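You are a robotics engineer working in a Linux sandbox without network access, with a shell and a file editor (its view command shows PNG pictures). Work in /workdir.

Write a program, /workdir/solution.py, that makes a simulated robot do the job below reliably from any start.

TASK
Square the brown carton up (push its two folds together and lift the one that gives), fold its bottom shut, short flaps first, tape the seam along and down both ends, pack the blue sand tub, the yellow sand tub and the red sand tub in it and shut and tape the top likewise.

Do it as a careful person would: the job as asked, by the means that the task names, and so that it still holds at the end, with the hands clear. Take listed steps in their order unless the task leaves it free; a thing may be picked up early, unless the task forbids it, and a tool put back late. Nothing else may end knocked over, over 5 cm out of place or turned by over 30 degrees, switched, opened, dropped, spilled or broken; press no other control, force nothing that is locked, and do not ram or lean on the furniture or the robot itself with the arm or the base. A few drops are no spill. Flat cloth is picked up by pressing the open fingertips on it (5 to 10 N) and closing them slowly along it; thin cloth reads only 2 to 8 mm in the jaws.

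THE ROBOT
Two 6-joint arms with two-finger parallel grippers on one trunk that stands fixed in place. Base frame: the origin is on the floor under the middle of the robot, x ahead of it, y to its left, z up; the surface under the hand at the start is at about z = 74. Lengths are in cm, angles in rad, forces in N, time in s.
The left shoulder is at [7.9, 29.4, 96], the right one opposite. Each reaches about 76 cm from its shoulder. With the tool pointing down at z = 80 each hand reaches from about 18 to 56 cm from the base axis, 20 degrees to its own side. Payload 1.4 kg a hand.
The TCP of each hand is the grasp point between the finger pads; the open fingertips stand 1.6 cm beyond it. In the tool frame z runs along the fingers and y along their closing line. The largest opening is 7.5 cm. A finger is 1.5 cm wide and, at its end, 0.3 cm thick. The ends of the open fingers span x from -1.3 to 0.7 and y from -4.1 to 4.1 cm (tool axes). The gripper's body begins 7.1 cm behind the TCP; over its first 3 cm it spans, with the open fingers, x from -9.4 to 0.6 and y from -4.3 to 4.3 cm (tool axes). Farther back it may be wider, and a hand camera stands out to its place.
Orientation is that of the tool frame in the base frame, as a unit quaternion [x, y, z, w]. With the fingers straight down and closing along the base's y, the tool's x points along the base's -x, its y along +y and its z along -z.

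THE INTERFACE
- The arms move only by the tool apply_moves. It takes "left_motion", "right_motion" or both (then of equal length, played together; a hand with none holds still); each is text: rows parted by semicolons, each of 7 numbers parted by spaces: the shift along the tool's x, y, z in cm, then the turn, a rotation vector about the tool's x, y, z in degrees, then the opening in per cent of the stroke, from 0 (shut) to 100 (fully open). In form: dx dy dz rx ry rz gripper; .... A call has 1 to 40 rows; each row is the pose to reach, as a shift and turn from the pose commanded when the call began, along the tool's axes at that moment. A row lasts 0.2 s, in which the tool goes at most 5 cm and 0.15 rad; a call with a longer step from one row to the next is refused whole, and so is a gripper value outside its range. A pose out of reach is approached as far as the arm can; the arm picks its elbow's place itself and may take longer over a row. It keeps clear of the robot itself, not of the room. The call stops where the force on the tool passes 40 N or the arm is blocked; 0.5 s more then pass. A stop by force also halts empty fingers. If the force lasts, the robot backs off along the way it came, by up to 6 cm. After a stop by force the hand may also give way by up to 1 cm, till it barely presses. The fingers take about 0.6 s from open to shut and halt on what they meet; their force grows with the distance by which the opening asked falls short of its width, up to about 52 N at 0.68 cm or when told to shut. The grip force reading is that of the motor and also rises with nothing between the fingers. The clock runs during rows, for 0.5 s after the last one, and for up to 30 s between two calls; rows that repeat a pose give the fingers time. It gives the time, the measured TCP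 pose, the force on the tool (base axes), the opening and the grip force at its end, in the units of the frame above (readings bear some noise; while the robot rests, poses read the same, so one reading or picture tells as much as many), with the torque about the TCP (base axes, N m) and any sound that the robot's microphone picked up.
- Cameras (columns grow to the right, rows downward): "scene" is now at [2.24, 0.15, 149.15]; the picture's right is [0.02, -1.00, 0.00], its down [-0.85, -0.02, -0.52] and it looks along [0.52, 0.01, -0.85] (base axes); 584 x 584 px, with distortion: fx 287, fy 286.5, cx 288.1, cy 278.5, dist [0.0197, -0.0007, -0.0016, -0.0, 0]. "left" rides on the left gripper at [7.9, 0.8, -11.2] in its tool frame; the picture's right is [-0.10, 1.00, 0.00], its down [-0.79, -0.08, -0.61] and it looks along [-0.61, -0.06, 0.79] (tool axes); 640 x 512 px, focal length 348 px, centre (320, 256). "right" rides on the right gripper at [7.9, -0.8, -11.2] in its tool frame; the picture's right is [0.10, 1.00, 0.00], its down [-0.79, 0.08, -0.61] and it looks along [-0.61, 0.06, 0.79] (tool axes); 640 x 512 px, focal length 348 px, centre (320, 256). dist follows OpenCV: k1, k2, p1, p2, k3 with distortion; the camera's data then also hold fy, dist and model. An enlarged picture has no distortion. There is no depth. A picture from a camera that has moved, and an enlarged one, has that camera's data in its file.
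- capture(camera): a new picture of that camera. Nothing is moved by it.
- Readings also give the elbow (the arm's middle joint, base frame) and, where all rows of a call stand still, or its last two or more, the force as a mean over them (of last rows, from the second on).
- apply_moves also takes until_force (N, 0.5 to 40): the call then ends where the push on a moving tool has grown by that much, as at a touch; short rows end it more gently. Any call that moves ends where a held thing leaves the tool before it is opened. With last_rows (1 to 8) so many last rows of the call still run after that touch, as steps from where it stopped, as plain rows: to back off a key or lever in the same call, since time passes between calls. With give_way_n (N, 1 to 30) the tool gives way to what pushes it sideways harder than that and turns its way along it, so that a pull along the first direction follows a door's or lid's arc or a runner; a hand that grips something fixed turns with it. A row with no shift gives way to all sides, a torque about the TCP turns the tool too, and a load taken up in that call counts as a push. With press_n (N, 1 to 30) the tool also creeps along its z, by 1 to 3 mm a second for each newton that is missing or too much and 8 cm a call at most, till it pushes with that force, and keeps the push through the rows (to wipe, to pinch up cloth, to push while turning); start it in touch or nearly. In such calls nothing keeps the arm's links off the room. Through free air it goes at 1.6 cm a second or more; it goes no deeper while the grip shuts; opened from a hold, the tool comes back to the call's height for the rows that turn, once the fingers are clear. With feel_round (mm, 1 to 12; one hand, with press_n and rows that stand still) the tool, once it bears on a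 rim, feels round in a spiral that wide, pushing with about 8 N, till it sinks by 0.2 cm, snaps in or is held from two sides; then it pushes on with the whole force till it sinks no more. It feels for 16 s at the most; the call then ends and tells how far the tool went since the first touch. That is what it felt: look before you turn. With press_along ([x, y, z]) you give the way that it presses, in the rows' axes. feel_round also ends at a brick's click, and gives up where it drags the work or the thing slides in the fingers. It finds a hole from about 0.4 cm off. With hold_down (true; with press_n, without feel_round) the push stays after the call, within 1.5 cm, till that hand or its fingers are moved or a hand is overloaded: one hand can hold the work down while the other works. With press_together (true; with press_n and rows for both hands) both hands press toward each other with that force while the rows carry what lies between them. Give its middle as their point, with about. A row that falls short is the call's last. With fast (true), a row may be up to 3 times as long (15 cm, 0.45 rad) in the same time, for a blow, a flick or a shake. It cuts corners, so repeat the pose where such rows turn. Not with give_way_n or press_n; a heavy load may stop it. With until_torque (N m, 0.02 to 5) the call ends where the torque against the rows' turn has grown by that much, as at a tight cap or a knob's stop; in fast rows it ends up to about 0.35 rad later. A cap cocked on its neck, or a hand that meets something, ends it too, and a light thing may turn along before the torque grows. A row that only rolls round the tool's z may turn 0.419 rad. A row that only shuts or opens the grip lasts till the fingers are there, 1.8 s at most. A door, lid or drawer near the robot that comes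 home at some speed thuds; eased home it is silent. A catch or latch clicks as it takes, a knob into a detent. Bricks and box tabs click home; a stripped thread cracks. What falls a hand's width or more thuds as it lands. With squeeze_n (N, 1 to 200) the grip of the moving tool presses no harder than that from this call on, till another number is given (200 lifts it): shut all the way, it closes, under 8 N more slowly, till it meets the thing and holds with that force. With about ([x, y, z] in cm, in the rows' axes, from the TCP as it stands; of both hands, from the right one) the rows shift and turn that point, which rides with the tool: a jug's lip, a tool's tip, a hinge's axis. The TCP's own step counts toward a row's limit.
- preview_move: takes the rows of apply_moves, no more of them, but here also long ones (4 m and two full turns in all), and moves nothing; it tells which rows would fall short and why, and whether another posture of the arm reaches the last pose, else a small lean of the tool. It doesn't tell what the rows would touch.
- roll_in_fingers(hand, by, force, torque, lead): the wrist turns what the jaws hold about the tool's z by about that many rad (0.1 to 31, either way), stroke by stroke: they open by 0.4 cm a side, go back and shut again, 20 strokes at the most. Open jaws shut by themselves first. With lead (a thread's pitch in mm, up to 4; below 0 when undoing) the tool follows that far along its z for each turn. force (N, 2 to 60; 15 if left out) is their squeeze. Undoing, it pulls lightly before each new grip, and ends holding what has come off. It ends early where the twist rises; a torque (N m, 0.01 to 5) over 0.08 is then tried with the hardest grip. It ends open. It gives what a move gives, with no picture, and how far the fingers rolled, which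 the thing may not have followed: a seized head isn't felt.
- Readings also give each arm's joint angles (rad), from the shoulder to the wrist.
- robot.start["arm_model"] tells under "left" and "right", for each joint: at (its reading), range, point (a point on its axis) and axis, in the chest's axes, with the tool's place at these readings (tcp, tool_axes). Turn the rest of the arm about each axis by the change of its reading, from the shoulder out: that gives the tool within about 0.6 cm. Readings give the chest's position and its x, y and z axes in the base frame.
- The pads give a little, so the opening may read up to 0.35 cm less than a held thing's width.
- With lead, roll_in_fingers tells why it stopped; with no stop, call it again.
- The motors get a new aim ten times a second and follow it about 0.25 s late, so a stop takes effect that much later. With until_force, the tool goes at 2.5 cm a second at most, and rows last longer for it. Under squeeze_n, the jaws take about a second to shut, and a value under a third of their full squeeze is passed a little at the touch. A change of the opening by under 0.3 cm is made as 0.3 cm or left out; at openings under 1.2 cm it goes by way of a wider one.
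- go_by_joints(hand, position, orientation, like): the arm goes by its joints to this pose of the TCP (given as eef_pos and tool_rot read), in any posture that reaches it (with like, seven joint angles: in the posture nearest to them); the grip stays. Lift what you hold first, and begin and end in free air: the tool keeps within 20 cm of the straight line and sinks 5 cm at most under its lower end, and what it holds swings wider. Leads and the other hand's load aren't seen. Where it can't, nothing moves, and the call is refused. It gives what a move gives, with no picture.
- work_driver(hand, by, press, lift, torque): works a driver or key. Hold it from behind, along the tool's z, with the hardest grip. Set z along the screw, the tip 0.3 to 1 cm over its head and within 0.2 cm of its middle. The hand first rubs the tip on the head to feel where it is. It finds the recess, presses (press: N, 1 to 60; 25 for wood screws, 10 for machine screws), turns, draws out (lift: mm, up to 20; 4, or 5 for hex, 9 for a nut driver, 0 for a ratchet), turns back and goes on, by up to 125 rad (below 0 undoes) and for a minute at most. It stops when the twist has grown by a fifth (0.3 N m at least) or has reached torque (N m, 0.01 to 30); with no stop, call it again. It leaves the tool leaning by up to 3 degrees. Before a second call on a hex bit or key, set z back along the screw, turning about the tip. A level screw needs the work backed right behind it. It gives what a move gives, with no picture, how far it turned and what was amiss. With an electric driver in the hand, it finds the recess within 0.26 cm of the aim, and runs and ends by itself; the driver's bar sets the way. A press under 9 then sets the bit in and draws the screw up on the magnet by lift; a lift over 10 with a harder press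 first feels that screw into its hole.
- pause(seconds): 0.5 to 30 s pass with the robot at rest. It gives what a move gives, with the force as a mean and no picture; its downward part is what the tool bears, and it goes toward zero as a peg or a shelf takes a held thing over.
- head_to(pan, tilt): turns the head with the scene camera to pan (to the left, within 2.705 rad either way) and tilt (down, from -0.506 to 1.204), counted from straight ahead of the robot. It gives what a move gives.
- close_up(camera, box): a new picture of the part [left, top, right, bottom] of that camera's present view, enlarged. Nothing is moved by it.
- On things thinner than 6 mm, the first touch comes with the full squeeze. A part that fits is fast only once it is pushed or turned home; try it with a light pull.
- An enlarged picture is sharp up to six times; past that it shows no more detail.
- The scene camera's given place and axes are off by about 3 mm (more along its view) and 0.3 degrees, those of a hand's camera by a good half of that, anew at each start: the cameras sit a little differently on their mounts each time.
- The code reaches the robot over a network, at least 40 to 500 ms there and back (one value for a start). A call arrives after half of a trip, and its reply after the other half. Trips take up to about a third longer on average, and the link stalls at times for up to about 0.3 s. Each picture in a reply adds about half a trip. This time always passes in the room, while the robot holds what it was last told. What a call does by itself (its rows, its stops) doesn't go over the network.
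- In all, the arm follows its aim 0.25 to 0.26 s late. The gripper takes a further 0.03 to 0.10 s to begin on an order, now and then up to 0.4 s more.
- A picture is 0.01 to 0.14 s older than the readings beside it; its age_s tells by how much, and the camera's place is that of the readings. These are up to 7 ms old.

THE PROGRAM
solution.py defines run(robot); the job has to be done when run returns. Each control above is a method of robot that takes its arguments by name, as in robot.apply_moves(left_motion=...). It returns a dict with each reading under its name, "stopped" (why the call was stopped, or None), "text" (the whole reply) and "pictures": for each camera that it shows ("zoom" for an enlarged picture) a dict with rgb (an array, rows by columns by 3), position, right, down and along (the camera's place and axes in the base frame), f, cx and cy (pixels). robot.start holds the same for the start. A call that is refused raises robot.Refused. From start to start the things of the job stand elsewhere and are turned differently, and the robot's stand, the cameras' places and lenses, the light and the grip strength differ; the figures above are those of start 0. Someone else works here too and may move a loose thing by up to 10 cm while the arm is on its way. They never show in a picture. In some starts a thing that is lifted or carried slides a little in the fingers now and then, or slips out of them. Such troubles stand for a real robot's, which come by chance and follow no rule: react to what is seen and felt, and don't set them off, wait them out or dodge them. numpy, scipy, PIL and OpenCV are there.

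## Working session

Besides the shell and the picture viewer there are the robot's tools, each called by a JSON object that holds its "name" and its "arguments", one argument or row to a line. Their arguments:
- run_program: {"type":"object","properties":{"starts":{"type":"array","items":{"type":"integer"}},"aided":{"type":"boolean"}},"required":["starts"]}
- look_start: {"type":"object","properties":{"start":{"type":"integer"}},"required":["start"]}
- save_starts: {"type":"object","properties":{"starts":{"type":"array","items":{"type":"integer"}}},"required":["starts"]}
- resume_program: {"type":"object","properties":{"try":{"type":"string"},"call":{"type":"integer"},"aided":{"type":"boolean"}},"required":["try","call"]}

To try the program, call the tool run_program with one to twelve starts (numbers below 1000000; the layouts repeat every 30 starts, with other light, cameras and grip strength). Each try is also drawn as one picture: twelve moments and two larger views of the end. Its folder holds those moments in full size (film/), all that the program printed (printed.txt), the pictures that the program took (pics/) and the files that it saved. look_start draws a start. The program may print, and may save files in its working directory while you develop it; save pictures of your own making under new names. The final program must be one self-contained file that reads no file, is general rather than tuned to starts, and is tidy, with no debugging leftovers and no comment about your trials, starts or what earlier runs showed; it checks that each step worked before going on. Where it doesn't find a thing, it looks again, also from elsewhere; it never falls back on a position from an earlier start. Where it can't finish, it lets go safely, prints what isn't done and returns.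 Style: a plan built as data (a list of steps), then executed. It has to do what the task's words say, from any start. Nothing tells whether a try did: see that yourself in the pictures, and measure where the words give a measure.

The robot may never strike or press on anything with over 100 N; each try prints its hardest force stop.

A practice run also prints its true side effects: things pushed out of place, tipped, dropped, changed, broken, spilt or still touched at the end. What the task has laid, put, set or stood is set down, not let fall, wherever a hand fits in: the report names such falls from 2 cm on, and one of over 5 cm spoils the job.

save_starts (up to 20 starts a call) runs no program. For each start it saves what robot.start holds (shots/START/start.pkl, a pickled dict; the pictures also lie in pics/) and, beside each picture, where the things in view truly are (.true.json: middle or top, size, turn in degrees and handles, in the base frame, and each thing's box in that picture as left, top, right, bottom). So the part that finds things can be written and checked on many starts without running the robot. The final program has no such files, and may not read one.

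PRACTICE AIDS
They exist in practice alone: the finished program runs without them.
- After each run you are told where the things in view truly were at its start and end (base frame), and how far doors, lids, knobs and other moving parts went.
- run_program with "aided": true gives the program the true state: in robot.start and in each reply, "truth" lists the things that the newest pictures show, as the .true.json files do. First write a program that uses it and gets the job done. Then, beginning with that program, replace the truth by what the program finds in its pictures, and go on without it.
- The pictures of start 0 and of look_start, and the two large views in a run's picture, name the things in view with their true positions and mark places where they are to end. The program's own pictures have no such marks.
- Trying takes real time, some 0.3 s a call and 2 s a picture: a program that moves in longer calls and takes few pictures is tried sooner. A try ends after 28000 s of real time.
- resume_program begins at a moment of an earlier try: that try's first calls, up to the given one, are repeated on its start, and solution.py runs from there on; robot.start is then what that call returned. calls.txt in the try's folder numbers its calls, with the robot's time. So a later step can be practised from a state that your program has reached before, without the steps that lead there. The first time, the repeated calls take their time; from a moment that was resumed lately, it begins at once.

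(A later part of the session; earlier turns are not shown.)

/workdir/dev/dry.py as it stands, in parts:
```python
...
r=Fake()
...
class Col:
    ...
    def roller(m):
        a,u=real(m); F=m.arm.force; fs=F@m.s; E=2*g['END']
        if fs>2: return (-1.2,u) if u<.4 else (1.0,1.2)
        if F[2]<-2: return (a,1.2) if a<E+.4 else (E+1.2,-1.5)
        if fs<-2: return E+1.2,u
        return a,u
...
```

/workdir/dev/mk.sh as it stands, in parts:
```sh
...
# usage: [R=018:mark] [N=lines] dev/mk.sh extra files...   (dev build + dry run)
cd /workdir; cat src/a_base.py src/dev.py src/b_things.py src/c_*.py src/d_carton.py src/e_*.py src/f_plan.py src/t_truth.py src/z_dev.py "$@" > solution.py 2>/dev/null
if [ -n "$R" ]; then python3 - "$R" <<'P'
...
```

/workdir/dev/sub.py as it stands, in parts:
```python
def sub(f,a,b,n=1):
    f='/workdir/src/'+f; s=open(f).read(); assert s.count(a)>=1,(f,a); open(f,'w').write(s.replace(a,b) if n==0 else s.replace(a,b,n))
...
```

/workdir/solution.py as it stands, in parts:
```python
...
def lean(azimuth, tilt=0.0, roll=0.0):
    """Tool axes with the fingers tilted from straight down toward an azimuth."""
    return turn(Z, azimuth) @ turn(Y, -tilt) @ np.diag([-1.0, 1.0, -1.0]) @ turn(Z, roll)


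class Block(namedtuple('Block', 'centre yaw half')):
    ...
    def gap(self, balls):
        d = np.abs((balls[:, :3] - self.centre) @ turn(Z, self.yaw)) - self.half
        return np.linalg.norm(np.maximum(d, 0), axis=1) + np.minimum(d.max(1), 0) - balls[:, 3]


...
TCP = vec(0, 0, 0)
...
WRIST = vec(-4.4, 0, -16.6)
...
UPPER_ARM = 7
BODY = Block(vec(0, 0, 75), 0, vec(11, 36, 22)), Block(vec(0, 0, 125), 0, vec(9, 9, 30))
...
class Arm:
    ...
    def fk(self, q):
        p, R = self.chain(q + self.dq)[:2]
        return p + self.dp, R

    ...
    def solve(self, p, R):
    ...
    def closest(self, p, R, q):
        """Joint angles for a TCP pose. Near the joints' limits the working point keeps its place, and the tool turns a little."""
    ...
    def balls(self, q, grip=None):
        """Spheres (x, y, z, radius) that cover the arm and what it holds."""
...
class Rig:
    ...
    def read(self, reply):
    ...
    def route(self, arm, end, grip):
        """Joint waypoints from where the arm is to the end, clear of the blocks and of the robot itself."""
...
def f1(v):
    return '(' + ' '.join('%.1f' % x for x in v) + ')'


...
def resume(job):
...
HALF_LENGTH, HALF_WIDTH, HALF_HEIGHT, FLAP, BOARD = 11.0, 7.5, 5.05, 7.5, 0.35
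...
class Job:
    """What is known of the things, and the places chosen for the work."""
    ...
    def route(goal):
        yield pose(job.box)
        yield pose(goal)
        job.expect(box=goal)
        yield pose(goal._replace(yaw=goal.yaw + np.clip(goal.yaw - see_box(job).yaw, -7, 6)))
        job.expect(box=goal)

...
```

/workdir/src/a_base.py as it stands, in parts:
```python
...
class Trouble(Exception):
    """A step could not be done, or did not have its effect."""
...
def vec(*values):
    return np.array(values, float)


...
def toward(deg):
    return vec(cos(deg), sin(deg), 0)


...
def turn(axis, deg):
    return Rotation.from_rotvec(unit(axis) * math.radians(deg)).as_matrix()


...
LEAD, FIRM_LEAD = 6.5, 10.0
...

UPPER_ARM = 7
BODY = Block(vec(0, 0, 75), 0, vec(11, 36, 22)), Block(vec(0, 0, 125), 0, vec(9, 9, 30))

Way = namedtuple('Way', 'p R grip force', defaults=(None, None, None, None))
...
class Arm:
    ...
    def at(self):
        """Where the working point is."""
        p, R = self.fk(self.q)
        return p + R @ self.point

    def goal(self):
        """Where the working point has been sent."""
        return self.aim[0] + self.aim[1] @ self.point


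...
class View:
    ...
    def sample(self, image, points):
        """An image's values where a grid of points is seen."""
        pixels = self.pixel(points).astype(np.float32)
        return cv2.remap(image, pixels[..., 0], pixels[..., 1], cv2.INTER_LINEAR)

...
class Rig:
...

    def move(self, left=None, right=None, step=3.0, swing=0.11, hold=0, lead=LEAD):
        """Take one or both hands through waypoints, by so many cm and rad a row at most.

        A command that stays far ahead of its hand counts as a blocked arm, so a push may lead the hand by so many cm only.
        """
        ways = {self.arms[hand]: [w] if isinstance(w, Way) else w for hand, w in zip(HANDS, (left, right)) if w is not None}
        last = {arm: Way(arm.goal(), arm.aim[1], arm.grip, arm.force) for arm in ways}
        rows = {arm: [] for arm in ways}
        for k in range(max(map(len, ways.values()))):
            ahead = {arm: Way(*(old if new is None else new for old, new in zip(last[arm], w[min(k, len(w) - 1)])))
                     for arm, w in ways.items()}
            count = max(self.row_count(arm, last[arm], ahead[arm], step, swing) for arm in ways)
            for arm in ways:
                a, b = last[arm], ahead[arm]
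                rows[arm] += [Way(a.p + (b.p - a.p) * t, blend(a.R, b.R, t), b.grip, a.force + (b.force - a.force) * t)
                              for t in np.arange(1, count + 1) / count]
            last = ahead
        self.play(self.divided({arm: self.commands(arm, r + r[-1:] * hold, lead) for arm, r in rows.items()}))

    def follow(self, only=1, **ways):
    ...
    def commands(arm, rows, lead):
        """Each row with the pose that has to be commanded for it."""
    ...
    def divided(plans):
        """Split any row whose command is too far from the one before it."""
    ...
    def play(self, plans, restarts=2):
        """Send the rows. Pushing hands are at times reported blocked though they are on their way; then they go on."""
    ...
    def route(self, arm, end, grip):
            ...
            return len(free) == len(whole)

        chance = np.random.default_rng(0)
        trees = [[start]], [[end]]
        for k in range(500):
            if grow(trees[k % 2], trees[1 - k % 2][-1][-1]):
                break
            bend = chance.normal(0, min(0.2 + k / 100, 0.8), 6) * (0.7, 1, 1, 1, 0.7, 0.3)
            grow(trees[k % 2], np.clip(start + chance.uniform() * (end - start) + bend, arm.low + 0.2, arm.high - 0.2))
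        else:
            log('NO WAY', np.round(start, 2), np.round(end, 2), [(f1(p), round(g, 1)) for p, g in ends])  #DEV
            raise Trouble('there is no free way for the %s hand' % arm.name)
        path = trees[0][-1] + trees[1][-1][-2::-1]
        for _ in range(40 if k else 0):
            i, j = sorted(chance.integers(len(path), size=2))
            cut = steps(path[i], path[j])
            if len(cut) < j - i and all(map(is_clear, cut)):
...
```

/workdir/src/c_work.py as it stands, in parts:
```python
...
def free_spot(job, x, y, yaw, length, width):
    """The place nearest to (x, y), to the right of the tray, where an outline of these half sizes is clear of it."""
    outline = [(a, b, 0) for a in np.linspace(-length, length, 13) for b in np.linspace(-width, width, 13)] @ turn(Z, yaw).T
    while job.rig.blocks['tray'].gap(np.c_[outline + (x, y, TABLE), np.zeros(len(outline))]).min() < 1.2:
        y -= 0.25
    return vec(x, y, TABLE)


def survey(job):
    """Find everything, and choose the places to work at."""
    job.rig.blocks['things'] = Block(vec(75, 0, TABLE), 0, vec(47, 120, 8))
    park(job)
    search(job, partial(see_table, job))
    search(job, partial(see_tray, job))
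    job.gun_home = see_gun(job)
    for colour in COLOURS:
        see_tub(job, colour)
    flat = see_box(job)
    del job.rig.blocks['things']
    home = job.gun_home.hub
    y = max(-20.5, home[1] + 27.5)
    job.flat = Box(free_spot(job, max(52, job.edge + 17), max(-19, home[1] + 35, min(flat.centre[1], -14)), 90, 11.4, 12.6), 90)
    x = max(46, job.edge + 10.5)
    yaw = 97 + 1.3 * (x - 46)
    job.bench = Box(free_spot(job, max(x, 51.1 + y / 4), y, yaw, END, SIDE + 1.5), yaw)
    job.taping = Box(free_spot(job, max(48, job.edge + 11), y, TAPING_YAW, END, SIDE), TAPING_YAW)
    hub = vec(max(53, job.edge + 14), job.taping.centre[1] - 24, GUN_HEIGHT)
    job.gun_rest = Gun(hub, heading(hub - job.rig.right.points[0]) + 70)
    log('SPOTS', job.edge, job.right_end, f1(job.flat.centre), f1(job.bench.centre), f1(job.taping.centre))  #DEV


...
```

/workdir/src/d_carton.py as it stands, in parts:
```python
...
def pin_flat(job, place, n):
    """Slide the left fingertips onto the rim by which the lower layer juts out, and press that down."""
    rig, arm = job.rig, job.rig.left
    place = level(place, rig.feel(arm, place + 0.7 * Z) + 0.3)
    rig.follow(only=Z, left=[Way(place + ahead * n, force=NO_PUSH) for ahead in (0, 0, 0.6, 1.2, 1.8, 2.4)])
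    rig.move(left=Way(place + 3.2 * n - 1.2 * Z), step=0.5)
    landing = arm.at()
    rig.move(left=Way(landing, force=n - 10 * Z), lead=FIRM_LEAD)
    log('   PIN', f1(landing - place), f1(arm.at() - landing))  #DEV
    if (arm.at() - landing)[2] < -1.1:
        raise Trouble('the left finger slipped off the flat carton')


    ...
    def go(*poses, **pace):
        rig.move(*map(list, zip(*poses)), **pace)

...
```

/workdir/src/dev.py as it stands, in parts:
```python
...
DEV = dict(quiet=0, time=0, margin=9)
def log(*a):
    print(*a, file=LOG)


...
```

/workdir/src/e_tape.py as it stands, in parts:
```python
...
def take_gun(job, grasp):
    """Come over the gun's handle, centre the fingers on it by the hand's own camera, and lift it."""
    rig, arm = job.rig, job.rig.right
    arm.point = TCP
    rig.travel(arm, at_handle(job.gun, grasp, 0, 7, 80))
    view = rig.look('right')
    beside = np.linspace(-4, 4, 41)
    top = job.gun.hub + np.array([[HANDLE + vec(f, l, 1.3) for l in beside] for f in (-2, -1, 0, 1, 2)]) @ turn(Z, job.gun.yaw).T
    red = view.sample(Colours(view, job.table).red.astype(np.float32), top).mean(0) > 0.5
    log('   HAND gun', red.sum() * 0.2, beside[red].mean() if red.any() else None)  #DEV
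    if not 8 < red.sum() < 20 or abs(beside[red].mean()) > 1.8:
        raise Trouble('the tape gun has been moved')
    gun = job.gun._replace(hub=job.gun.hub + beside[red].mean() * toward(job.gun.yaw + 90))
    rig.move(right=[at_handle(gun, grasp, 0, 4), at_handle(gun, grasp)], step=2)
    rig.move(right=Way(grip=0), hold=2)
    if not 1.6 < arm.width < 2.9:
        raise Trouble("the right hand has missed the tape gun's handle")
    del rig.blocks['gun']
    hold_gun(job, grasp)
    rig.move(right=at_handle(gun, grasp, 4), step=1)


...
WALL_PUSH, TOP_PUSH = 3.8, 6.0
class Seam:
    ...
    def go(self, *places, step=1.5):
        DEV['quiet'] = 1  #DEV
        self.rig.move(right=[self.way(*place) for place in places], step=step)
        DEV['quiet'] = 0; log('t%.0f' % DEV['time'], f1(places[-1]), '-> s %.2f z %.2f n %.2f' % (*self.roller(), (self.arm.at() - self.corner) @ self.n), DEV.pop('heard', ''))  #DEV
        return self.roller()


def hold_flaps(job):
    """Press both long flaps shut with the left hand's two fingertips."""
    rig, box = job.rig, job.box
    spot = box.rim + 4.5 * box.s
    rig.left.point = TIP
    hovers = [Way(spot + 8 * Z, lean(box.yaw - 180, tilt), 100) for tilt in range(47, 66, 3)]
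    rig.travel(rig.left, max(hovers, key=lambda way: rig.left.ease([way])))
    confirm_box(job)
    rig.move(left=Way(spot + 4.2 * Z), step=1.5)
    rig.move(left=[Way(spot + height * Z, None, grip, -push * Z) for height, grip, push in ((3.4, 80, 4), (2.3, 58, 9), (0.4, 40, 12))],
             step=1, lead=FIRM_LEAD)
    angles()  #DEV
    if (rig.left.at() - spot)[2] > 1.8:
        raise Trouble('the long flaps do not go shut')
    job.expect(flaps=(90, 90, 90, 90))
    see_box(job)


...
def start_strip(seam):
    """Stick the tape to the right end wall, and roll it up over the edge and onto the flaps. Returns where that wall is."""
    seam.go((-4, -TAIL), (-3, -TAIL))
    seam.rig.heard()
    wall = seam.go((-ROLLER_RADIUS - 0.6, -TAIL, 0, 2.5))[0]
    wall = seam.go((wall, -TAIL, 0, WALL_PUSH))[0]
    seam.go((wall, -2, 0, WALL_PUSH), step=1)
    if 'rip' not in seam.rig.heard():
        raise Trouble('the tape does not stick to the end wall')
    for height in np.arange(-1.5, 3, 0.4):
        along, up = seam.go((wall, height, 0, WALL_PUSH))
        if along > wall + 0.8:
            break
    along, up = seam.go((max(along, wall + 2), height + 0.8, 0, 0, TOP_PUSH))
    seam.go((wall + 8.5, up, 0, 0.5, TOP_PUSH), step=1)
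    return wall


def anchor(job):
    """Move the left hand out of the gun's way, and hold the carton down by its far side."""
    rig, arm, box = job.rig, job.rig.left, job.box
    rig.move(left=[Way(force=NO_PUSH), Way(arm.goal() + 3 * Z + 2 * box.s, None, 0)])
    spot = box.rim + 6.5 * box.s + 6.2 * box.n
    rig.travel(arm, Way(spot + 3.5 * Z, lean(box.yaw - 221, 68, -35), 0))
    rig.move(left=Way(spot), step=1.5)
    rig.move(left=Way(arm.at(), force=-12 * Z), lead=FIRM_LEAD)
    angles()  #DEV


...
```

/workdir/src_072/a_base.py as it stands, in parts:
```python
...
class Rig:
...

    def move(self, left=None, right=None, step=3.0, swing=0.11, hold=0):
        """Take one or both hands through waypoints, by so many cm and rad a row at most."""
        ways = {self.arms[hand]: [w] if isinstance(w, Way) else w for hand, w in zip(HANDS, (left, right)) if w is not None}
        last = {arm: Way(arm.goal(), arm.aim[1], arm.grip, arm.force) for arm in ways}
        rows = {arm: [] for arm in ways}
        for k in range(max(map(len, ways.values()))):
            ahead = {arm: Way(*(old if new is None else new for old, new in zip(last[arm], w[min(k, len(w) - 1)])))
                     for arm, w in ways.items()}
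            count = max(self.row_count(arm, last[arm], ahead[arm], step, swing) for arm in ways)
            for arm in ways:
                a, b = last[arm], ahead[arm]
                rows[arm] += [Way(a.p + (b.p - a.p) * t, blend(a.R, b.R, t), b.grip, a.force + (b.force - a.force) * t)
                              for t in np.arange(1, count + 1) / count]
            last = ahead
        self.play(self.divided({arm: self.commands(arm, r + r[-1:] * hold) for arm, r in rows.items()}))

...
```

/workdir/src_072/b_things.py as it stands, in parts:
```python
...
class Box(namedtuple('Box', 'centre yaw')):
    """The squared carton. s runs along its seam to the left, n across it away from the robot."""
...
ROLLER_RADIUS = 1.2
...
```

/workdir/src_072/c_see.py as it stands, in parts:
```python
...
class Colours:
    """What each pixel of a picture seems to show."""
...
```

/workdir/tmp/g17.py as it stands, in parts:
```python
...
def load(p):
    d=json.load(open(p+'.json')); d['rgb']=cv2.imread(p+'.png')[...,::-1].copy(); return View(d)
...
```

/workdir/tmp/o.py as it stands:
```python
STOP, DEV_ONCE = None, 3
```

```bash
cd /workdir && sed -n 70,140p dev/dry.py; cat dev/mc.sh; cat > tmp/b5.py <<'E'
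import sys,json,numpy as np,cv2,glob,pickle
g={'__name__':'lib'}; exec(open('/workdir/runs/080_start5/solution.py').read(),g); globals().update({k:v for k,v in g.items() if k!='__name__'})
class R:
    start=pickle.load(open('/workdir/shots/5/start.pkl','rb'))
    head_to=staticmethod(lambda **k:{})
job=Job(R); rig=job.rig; rig.face=lambda *a:0
g['RESUME']=pickle.load(open('/workdir/runs/080_start5/state_4.pkl','rb'))[1]; g['RESUME_AT']=4
resume(job); arm=rig.right; arm.point=TCP
box=job.box
hinge = box.centre - HALF_HEIGHT * box.n + (HALF_WIDTH + BOARD / 2) * Z
Rr=lean(box.yaw-90,60,90); p=hinge-9.5*box.n-5*box.s+4*Z
end=arm.closest(p,Rr,arm.solve(p,Rr)[0])
for q in rig.route(arm,end,100):
    pp,RR=arm.fk(q); b=arm.balls(q,100); gap=BODY[0].gap(b[:-UPPER_ARM]); i=gap.argmin()
    print(f1(pp),np.round(q,2),'wrist',f1(pp+RR@WRIST),'gap %.1f'%gap[i],i,f1(b[i]))
E
./py tmp/b5.py
```

```text
        a=job.rig.arms[hand]; a.dq=np.radians(RNG.normal(0,1,6)*(.8,.8,.8,2.5,2.5,2.5)); a.dp=RNG.normal(0,1,3)*(1.2,.5,.5); a.reckon_aim()
    NY={'square':(0,.7),'stand':(-3,.9),'swivel':(0,.9),'lay_down':(0,1.3),'fold_long_flap':(0,.3)}
    g['PLAN'][:]=[st._replace(action=noisy(st.action,*NY[st.action.__name__])) if st.action.__name__ in NY else st for st in g['PLAN']]
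def see_box(job,stances=(),scan=()):
    if job.box is None: job.expect(box=Box(vec(*LAY['flat'][:2],74),LAY['flat'][2]+180))
    if sys._getframe(1).f_code.co_name=='route': return Box(job.box.centre+vec(*eval(os.environ.get('LAG','0,1')),0),job.box.yaw+(-7 if job.box.yaw>120 else 7))
    return job.box
GUN=[float(x) for x in os.environ.get('GUN','%f,%f,0'%(65+D[0],-54+D[1])).split(',')]
if NOISE and 'GUN' not in os.environ: GUN=[GUN[0]+RNG.normal(0,1.5),GUN[1]+RNG.normal(0,1.5),RNG.normal(-3,5)]
def see_gun(job):
    job.gun=job.gun or g['Gun'](vec(*GUN[:2],76.9),GUN[2]); job.rig.blocks['gun']=g['gun_block'](job.gun); return job.gun
def see_tub(job,c):
    if c not in job.rig.blocks: job.rig.blocks[c]=g['tub_block'](g['level'](LAY['tubs'][c],78.6))
    return job.rig.blocks[c].centre+2.1*Z
def feel(rig,arm,place):
    rig.move(**{arm.name:g['Way'](place-Z)}); return place[2]
g['Rig'].feel=feel; g['Rig'].heard=lambda s:'rip snap'
def see_roller(job):
    seam=g['Seam'](job); job.rig.travel(seam.arm,seam.way(-5.5,-2)); T=g['TAPING']; g['hold_gun'](job,T._replace(axes=g['turn'](g['Y'],float(os.environ.get('SAG',0)))@T.axes))
class Col:
    def __init__(s,v,t): s.red=s.blue=s.yellow=s.light=np.zeros((9,9))
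g['View'].sample=lambda s,im,P:np.tile((np.abs(np.arange(41)-20)<6)*1.,(5,1))
def widths(f,hand,w):
    def h(job,*a):
        k=hand or a[0].name; g['DEV']['width']={k:w}
        try: return f(job,*a)
        finally: g['DEV']['width']={}
    return h
def mark(j,n):
    print('   margin %.2f'%g['DEV']['margin'],g['DEV']['margin_q'] if g['DEV']['margin']<.12 else ''); print('   BENT',*g['DEV']['bent']) if g['DEV'].get('bent',(0,))[0]>3 else 0; g['DEV'].update(margin=9,bent=(0,)); return n==g['STOP']
g.update(see_table=see_table,see_tray=see_tray,see_box=see_box,see_gun=see_gun,see_tub=see_tub,confirm_box=lambda job:0,see_roller=see_roller,Colours=Col,fit_arm=lambda *a:9,
  find_lid=lambda v,m,z,x,y:vec(np.mean(x),np.mean(y),z),angles=lambda:0,mark=mark,glance=lambda *a:(g['DEV']['rig'].scene,Col(0,0),0),
  pinch_board=widths(g['pinch_board'],None,.2),take_tub=widths(g['take_tub'],None,5),take_gun=widths(g['take_gun'],'right',2.2))
g['PLAN'][:]=[st._replace(check=None) for st in g['PLAN']]
if not os.environ.get('CAL'): g['PLAN'][1:3]=[st._replace(action=cal if NOISE else lambda *a:0) for st in g['PLAN'][1:3]]
if 'Seam' in g:
    real=g['Seam'].roller
    def roller(m):
        a,u=real(m); F=m.arm.force; fs=F@m.s; E=2*g['END']
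        if fs>2: return (-1.2,u) if u<.4 else (1.0,1.2)
        if F[2]<-2: return (a,1.2) if a<E+.4 else (E+1.2,-1.5)
        if fs<-2: return E+1.2,u
        return a,u
    g['Seam'].roller=roller
g['DEV']['dry']=True
t=time.time()
try: g['run'](r); print('DRY OK arms gap %.1f'%r.gap,'time',round(r.now['time']),'cpu %.1f'%(time.time()-t))
except Exception as e: print('DRY FAIL',repr(e),[(f.name,f.lineno) for f in traceback.extract_tb(e.__traceback__)][1:])
pickle.dump(ALL,open('/tmp/dry/rows.pkl','wb'))
#!/bin/bash
# Monte Carlo dry runs: dev/mc.sh first last  (layout = seed % 30); prints only troubles
cd /workdir; mkdir -p /tmp/mc; seq $1 $2 | xargs -P$(nproc) -I{} bash -c 'SEED={} L=$(({} % 30)) ./py dev/dry.py > /tmp/mc/{}.txt 2>&1'
for s in $(seq $1 $2); do awk -v s=$s -v B=${B:-6} '/^==/{n=$2} /BENT/&&$2>B{o=o" ["n": "$0"]"} /^DRY FAIL|Error/{o=o" ["n": "$0"]"} /arms gap/&&$3<1.2&&!/DRY/{if(!(n in g))o=o" ["n": gap "$3" "$4"]";g[n]=1} END{if(o)print s":"o}' /tmp/mc/$s.txt | sed 's/  */ /g' | cut -c1-420; done
(19.6 -49.6 98.5) [-0.99 -0.12  1.89  1.16  1.56 -0.17] wrist (20.6 -50.6 115.6) gap 11.7 16 (12.4 -42.4 108.9 1.9)
(20.7 -48.8 97.7) [-0.94 -0.12  1.93  1.13  1.57 -0.1 ] wrist (21.7 -49.9 114.8) gap 10.8 16 (13.6 -41.5 108.1 1.9)
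(21.7 -48.0 96.8) [-0.88 -0.12  1.96  1.09  1.58 -0.03] wrist (22.7 -49.1 113.9) gap 9.9 16 (14.8 -40.6 107.2 1.9)
(22.7 -47.1 95.9) [-0.83 -0.12  2.    1.06  1.6   0.03] wrist (23.7 -48.2 113.0) gap 9.2 16 (15.9 -39.6 106.3 1.9)
(23.6 -46.2 95.0) [-0.78 -0.12  2.03  1.02  1.61  0.1 ] wrist (24.6 -47.2 112.2) gap 8.7 16 (16.9 -38.5 105.4 1.9)
(24.4 -45.2 94.2) [-0.73 -0.12  2.07  0.99  1.62  0.17] wrist (25.4 -46.2 111.3) gap 8.4 16 (17.8 -37.4 104.6 1.9)
(25.2 -44.1 93.3) [-0.67 -0.12  2.11  0.95  1.64  0.23] wrist (26.2 -45.1 110.4) gap 8.3 16 (18.7 -36.2 103.7 1.9)
(25.9 -43.0 92.4) [-0.62 -0.13  2.14  0.92  1.65  0.3 ] wrist (26.8 -44.0 109.6) gap 8.4 16 (19.5 -35.0 102.8 1.9)
(26.5 -41.9 91.6) [-0.57 -0.13  2.18  0.88  1.66  0.37] wrist (27.4 -42.8 108.7) gap 8.5 16 (20.2 -33.7 101.9 1.9)
(27.1 -40.8 90.7) [-0.52 -0.13  2.21  0.85  1.67  0.43] wrist (27.8 -41.6 107.9) gap 8.7 16 (20.9 -32.5 101.0 1.9)
(27.5 -39.6 89.9) [-0.46 -0.13  2.25  0.81  1.69  0.5 ] wrist (28.2 -40.4 107.0) gap 9.0 16 (21.4 -31.2 100.0 1.9)
(28.1 -38.6 89.3) [-0.41 -0.13  2.28  0.78  1.7   0.56] wrist (28.5 -39.2 106.5) gap 9.2 16 (21.9 -30.0 99.3 1.9)
(28.6 -37.5 88.7) [-0.36 -0.14  2.3   0.74  1.72  0.62] wrist (28.8 -37.9 105.9) gap 9.5 16 (22.3 -28.8 98.5 1.9)
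(29.1 -36.4 88.1) [-0.31 -0.14  2.33  0.71  1.73  0.67] wrist (28.9 -36.7 105.3) gap 9.8 16 (22.7 -27.6 97.8 1.9)
(29.4 -35.3 87.6) [-0.25 -0.15  2.36  0.67  1.75  0.73] wrist (29.0 -35.5 104.8) gap 10.1 16 (23.0 -26.4 97.0 1.9)
(29.8 -34.2 87.0) [-0.2  -0.15  2.39  0.64  1.76  0.79] wrist (29.0 -34.3 104.2) gap 10.3 16 (23.2 -25.2 96.3 1.9)
(30.1 -33.1 86.5) [-0.15 -0.15  2.42  0.6   1.77  0.85] wrist (29.0 -33.1 103.6) gap 10.4 16 (23.3 -24.0 95.6 1.9)
(30.3 -32.0 86.0) [-0.1  -0.16  2.45  0.57  1.79  0.9 ] wrist (28.8 -31.9 103.1) gap 10.5 16 (23.4 -22.8 94.9 1.9)
(30.4 -30.9 85.5) [-0.04 -0.16  2.47  0.53  1.8   0.96] wrist (28.6 -30.7 102.6) gap 10.5 16 (23.4 -21.6 94.2 1.9)
(30.5 -29.7 85.0) [ 0.01 -0.17  2.5   0.5   1.82  1.02] wrist (28.3 -29.6 102.0) gap 10.4 16 (23.3 -20.4 93.6 1.9)
(30.5 -28.6 84.5) [ 0.06 -0.17  2.53  0.46  1.83  1.08] wrist (27.9 -28.5 101.5) gap 10.3 16 (23.2 -19.3 92.9 1.9)
(30.5 -27.5 84.1) [ 0.12 -0.18  2.56  0.43  1.85  1.13] wrist (27.5 -27.4 101.0) gap 10.1 16 (23.0 -18.2 92.4 1.9)
(30.4 -26.4 83.7) [ 0.17 -0.18  2.59  0.39  1.86  1.19] wrist (27.0 -26.4 100.5) gap 9.9 16 (22.8 -17.1 91.8 1.9)
(30.3 -25.3 83.3) [ 0.22 -0.19  2.62  0.36  1.88  1.25] wrist (26.4 -25.5 100.0) gap 9.6 16 (22.5 -16.1 91.3 1.9)
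(30.6 -24.2 83.4) [ 0.27 -0.2   2.63  0.32  1.9   1.29] wrist (26.0 -24.5 99.9) gap 9.5 16 (22.4 -15.1 91.1 1.9)
(30.9 -23.1 83.5) [ 0.33 -0.21  2.65  0.29  1.92  1.34] wrist (25.6 -23.5 99.8) gap 9.4 16 (22.3 -14.0 90.9 1.9)
(31.1 -21.9 83.6) [ 0.38 -0.22  2.67  0.25  1.93  1.38] wrist (25.1 -22.6 99.7) gap 9.2 16 (22.1 -13.0 90.9 1.9)
(31.2 -20.7 83.8) [ 0.43 -0.23  2.68  0.22  1.95  1.43] wrist (24.5 -21.7 99.7) gap 9.0 16 (21.9 -12.0 90.8 1.9)
(31.2 -19.5 84.1) [ 0.49 -0.24  2.7   0.18  1.97  1.47] wrist (24.0 -20.9 99.6) gap 8.7 16 (21.6 -11.0 90.8 1.9)
(31.2 -18.3 84.3) [ 0.54 -0.25  2.71  0.15  1.99  1.52] wrist (23.3 -20.1 99.5) gap 8.3 16 (21.2 -10.0 90.9 1.9)
(31.1 -17.0 84.6) [ 0.59 -0.26  2.73  0.11  2.01  1.57] wrist (22.7 -19.3 99.4) gap 7.8 19 (21.1 -20.4 102.6 3.8)
(30.9 -15.8 85.0) [ 0.65 -0.27  2.75  0.08  2.03  1.61] wrist (22.0 -18.6 99.4) gap 7.1 19 (20.4 -19.8 102.5 3.8)
(30.7 -14.6 85.3) [ 0.7  -0.28  2.76  0.04  2.05  1.66] wrist (21.2 -18.0 99.3) gap 6.4 19 (19.7 -19.3 102.4 3.8)
(30.3 -13.3 85.7) [ 0.75 -0.29  2.78  0.01  2.07  1.7 ] wrist (20.5 -17.3 99.2) gap 5.7 19 (18.9 -18.8 102.3 3.8)
(32.8 -12.3 87.8) [ 0.74 -0.28  2.74 -0.06  2.1   1.77] wrist (21.6 -16.7 100.1) gap 6.8 19 (19.8 -18.3 102.9 3.8)
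(35.1 -11.6 90.1) [ 0.72 -0.26  2.71 -0.14  2.12  1.85] wrist (22.7 -16.2 101.0) gap 7.9 19 (20.7 -17.9 103.6 3.8)
(37.4 -11.0 92.5) [ 0.71 -0.24  2.68 -0.21  2.15  1.92] wrist (23.8 -15.7 101.9) gap 8.8 26 (19.4 -19.3 106.6 3.9)
(38.9 -11.8 92.8) [ 0.66 -0.21  2.66 -0.25  2.14  1.93] wrist (25.0 -16.1 101.9) gap 9.4 26 (20.3 -19.6 106.5 3.9)
(38.5 -10.5 93.5) [ 0.71 -0.21  2.67 -0.3   2.17  2.  ] wrist (24.2 -15.2 101.8) gap 8.7 26 (19.6 -19.1 106.2 3.9)
```

```bash
cd /workdir && cat > tmp/e.py <<'E'
from sub import *
sub('c_work.py',"""    job.flat = Box(free_spot(job, max(52, job.edge + 17), max(-19, home[1] + 35, min(flat.centre[1], -14)), 90, 11.4, 12.6), 90)
""","""    x = max(52, job.edge + 17)
    beside_gun = home[1] + np.interp(home[0] - x, (4, 9), (40.5, 35.5))
    job.flat = Box(free_spot(job, x, max(-19, beside_gun, min(flat.centre[1], -14)), 90, 11.4, 12.6), 90)
""")
sub('e_tape.py',"""for f in (-2, -1, 0, 1, 2)]) @ turn(Z, job.gun.yaw).T
    red = view.sample(Colours(view, job.table).red.astype(np.float32), top).mean(0) > 0.5
    log('   HAND gun', red.sum() * 0.2, beside[red].mean() if red.any() else None)  #DEV
    if not 8 < red.sum() < 20 or abs(beside[red].mean()) > 1.8:
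        raise Trouble('the tape gun has been moved')
    gun = job.gun._replace(hub=job.gun.hub + beside[red].mean() * toward(job.gun.yaw + 90))
""","""for f in range(-6, 3)]) @ turn(Z, job.gun.yaw).T
    red = view.sample(Colours(view, job.table).red.astype(np.float32), top) > 0.5
    middles = [beside[row].mean() for row in red if 7 < row.sum() < 20]
    log('   HAND gun', red.sum(1), f1(middles))  #DEV
    if len(middles) < 3 or abs(np.median(middles)) > 1.8:
        raise Trouble('the tape gun has been moved')
    gun = job.gun._replace(hub=job.gun.hub + np.median(middles) * toward(job.gun.yaw + 90))
""")
# firm pushes
sub('a_base.py',"""    def move(self, left=None, right=None, step=3.0, swing=0.11, hold=0, lead=LEAD):
        \"\"\"Take one or both hands through waypoints, by so many cm and rad a row at most.

        A command that stays far ahead of its hand counts as a blocked arm, so a push may lead the hand by so many cm only.
        \"\"\"
""","""    def move(self, left=None, right=None, step=3.0, swing=0.11, hold=0):
        \"\"\"Take one or both hands through waypoints, by so many cm and rad a row at most.\"\"\"
""")
sub('a_base.py',"""self.commands(arm, r + r[-1:] * hold, lead) for arm, r in rows.items()}))
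""","""self.commands(arm, r + r[-1:] * hold, LEAD) for arm, r in rows.items()}))

    def press(self, arm, place, grip, force):
        \"\"\"Finish a firm push in one stride, since a command that stays far ahead of its hand counts as a blocked arm.\"\"\"
        self.play(self.divided({arm: self.commands(arm, [Way(place, arm.aim[1], grip, force)], FIRM_LEAD)}))
""")
sub('a_base.py',"""        \"\"\"Each row with the pose that has to be commanded for it.\"\"\"""","""        \"\"\"Each row with the pose that has to be commanded for it, which may lead the hand by so many cm.\"\"\"""")
sub('d_carton.py',"""    rig.move(left=Way(landing, force=n - 10 * Z), lead=FIRM_LEAD)
""","""    rig.move(left=Way(landing, force=0.7 * n - 7 * Z))
    rig.press(arm, landing, 0, n - 10 * Z)
""")
sub('e_tape.py',"""    rig.move(left=[Way(spot + height * Z, None, grip, -push * Z) for height, grip, push in ((3.4, 80, 4), (2.3, 58, 9), (0.4, 40, 12))],
             step=1, lead=FIRM_LEAD)
""","""    rig.move(left=[Way(spot + 3.4 * Z, None, 80, -4 * Z), Way(spot + 2.1 * Z, None, 54, -9 * Z)], step=1)
    rig.press(rig.left, spot + 0.4 * Z, 40, -12 * Z)
""")
sub('e_tape.py',"""    rig.move(left=Way(arm.at(), force=-12 * Z), lead=FIRM_LEAD)
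""","""    rig.move(left=Way(arm.at(), force=-8 * Z))
    rig.press(arm, arm.goal(), 0, -12 * Z)
""")
# corner
sub('e_tape.py',"""        if along > wall + 0.8:
            break
    along, up = seam.go((max(along, wall + 2), height + 0.8, 0, 0, TOP_PUSH))
    seam.go((wall + 8.5, up, 0, 0.5, TOP_PUSH), step=1)
""","""        if along > wall + ROLLER_RADIUS:
            break
    along, up = seam.go((max(along, wall + 3), height + 0.8, 0, 0, TOP_PUSH))
    if along < wall + 2:
        raise Trouble('the roller has not come over the edge')
    seam.go((wall + 8.5, up, 0, 0.5, TOP_PUSH), step=1)
""")
sub('e_tape.py',"""  #DEV
        return self.roller()
""","""  #DEV
        if abs((self.arm.at() - self.corner) @ self.n) > 2:
            raise Trouble('the roller has run off the seam')
        return self.roller()
""")
sub('a_base.py',"""bend, arm.low + 0.2, arm.high - 0.2))""","""bend, arm.low + 0.2, arm.high - ROOMY))""")
sub('a_base.py',"""UPPER_ARM = 7
""","""ROOMY = vec(0.2, 0.2, 0.55, 0.2, 0.2, 0.2)
UPPER_ARM = 7
""")
E
PYTHONPATH=dev ./py tmp/e.py; sed -i 's/(5,1))/(9,1))/' dev/dry.py; dev/mk.sh tmp/o.py; for r in runs/07[278]*/log.txt runs/080*/log.txt; do grep -h ' -> s ' $r | awk -v r=$r '{for(i=1;i<=NF;i++) if($i=="n"){v=$(i+1); if(v<0)v=-v; if(v>m)m=v}} END{if(m)print r,m}'; done
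```

```text
The carton is packed and taped.
DRY OK arms gap 1.7 time 901 cpu 22.3
runs/072_start28/log.txt 0.41
runs/077_start23/log.txt 0.67
runs/077_start5/log.txt 0.43
runs/077_start6/log.txt 0.74
runs/078_start2/log.txt 0.84
runs/078_start23/log.txt 0.96
runs/078_start5/log.txt 0.83
runs/080_start27/log.txt 0.79
runs/080_start5/log.txt 7.72
runs/080_start8/log.txt 0.78
```

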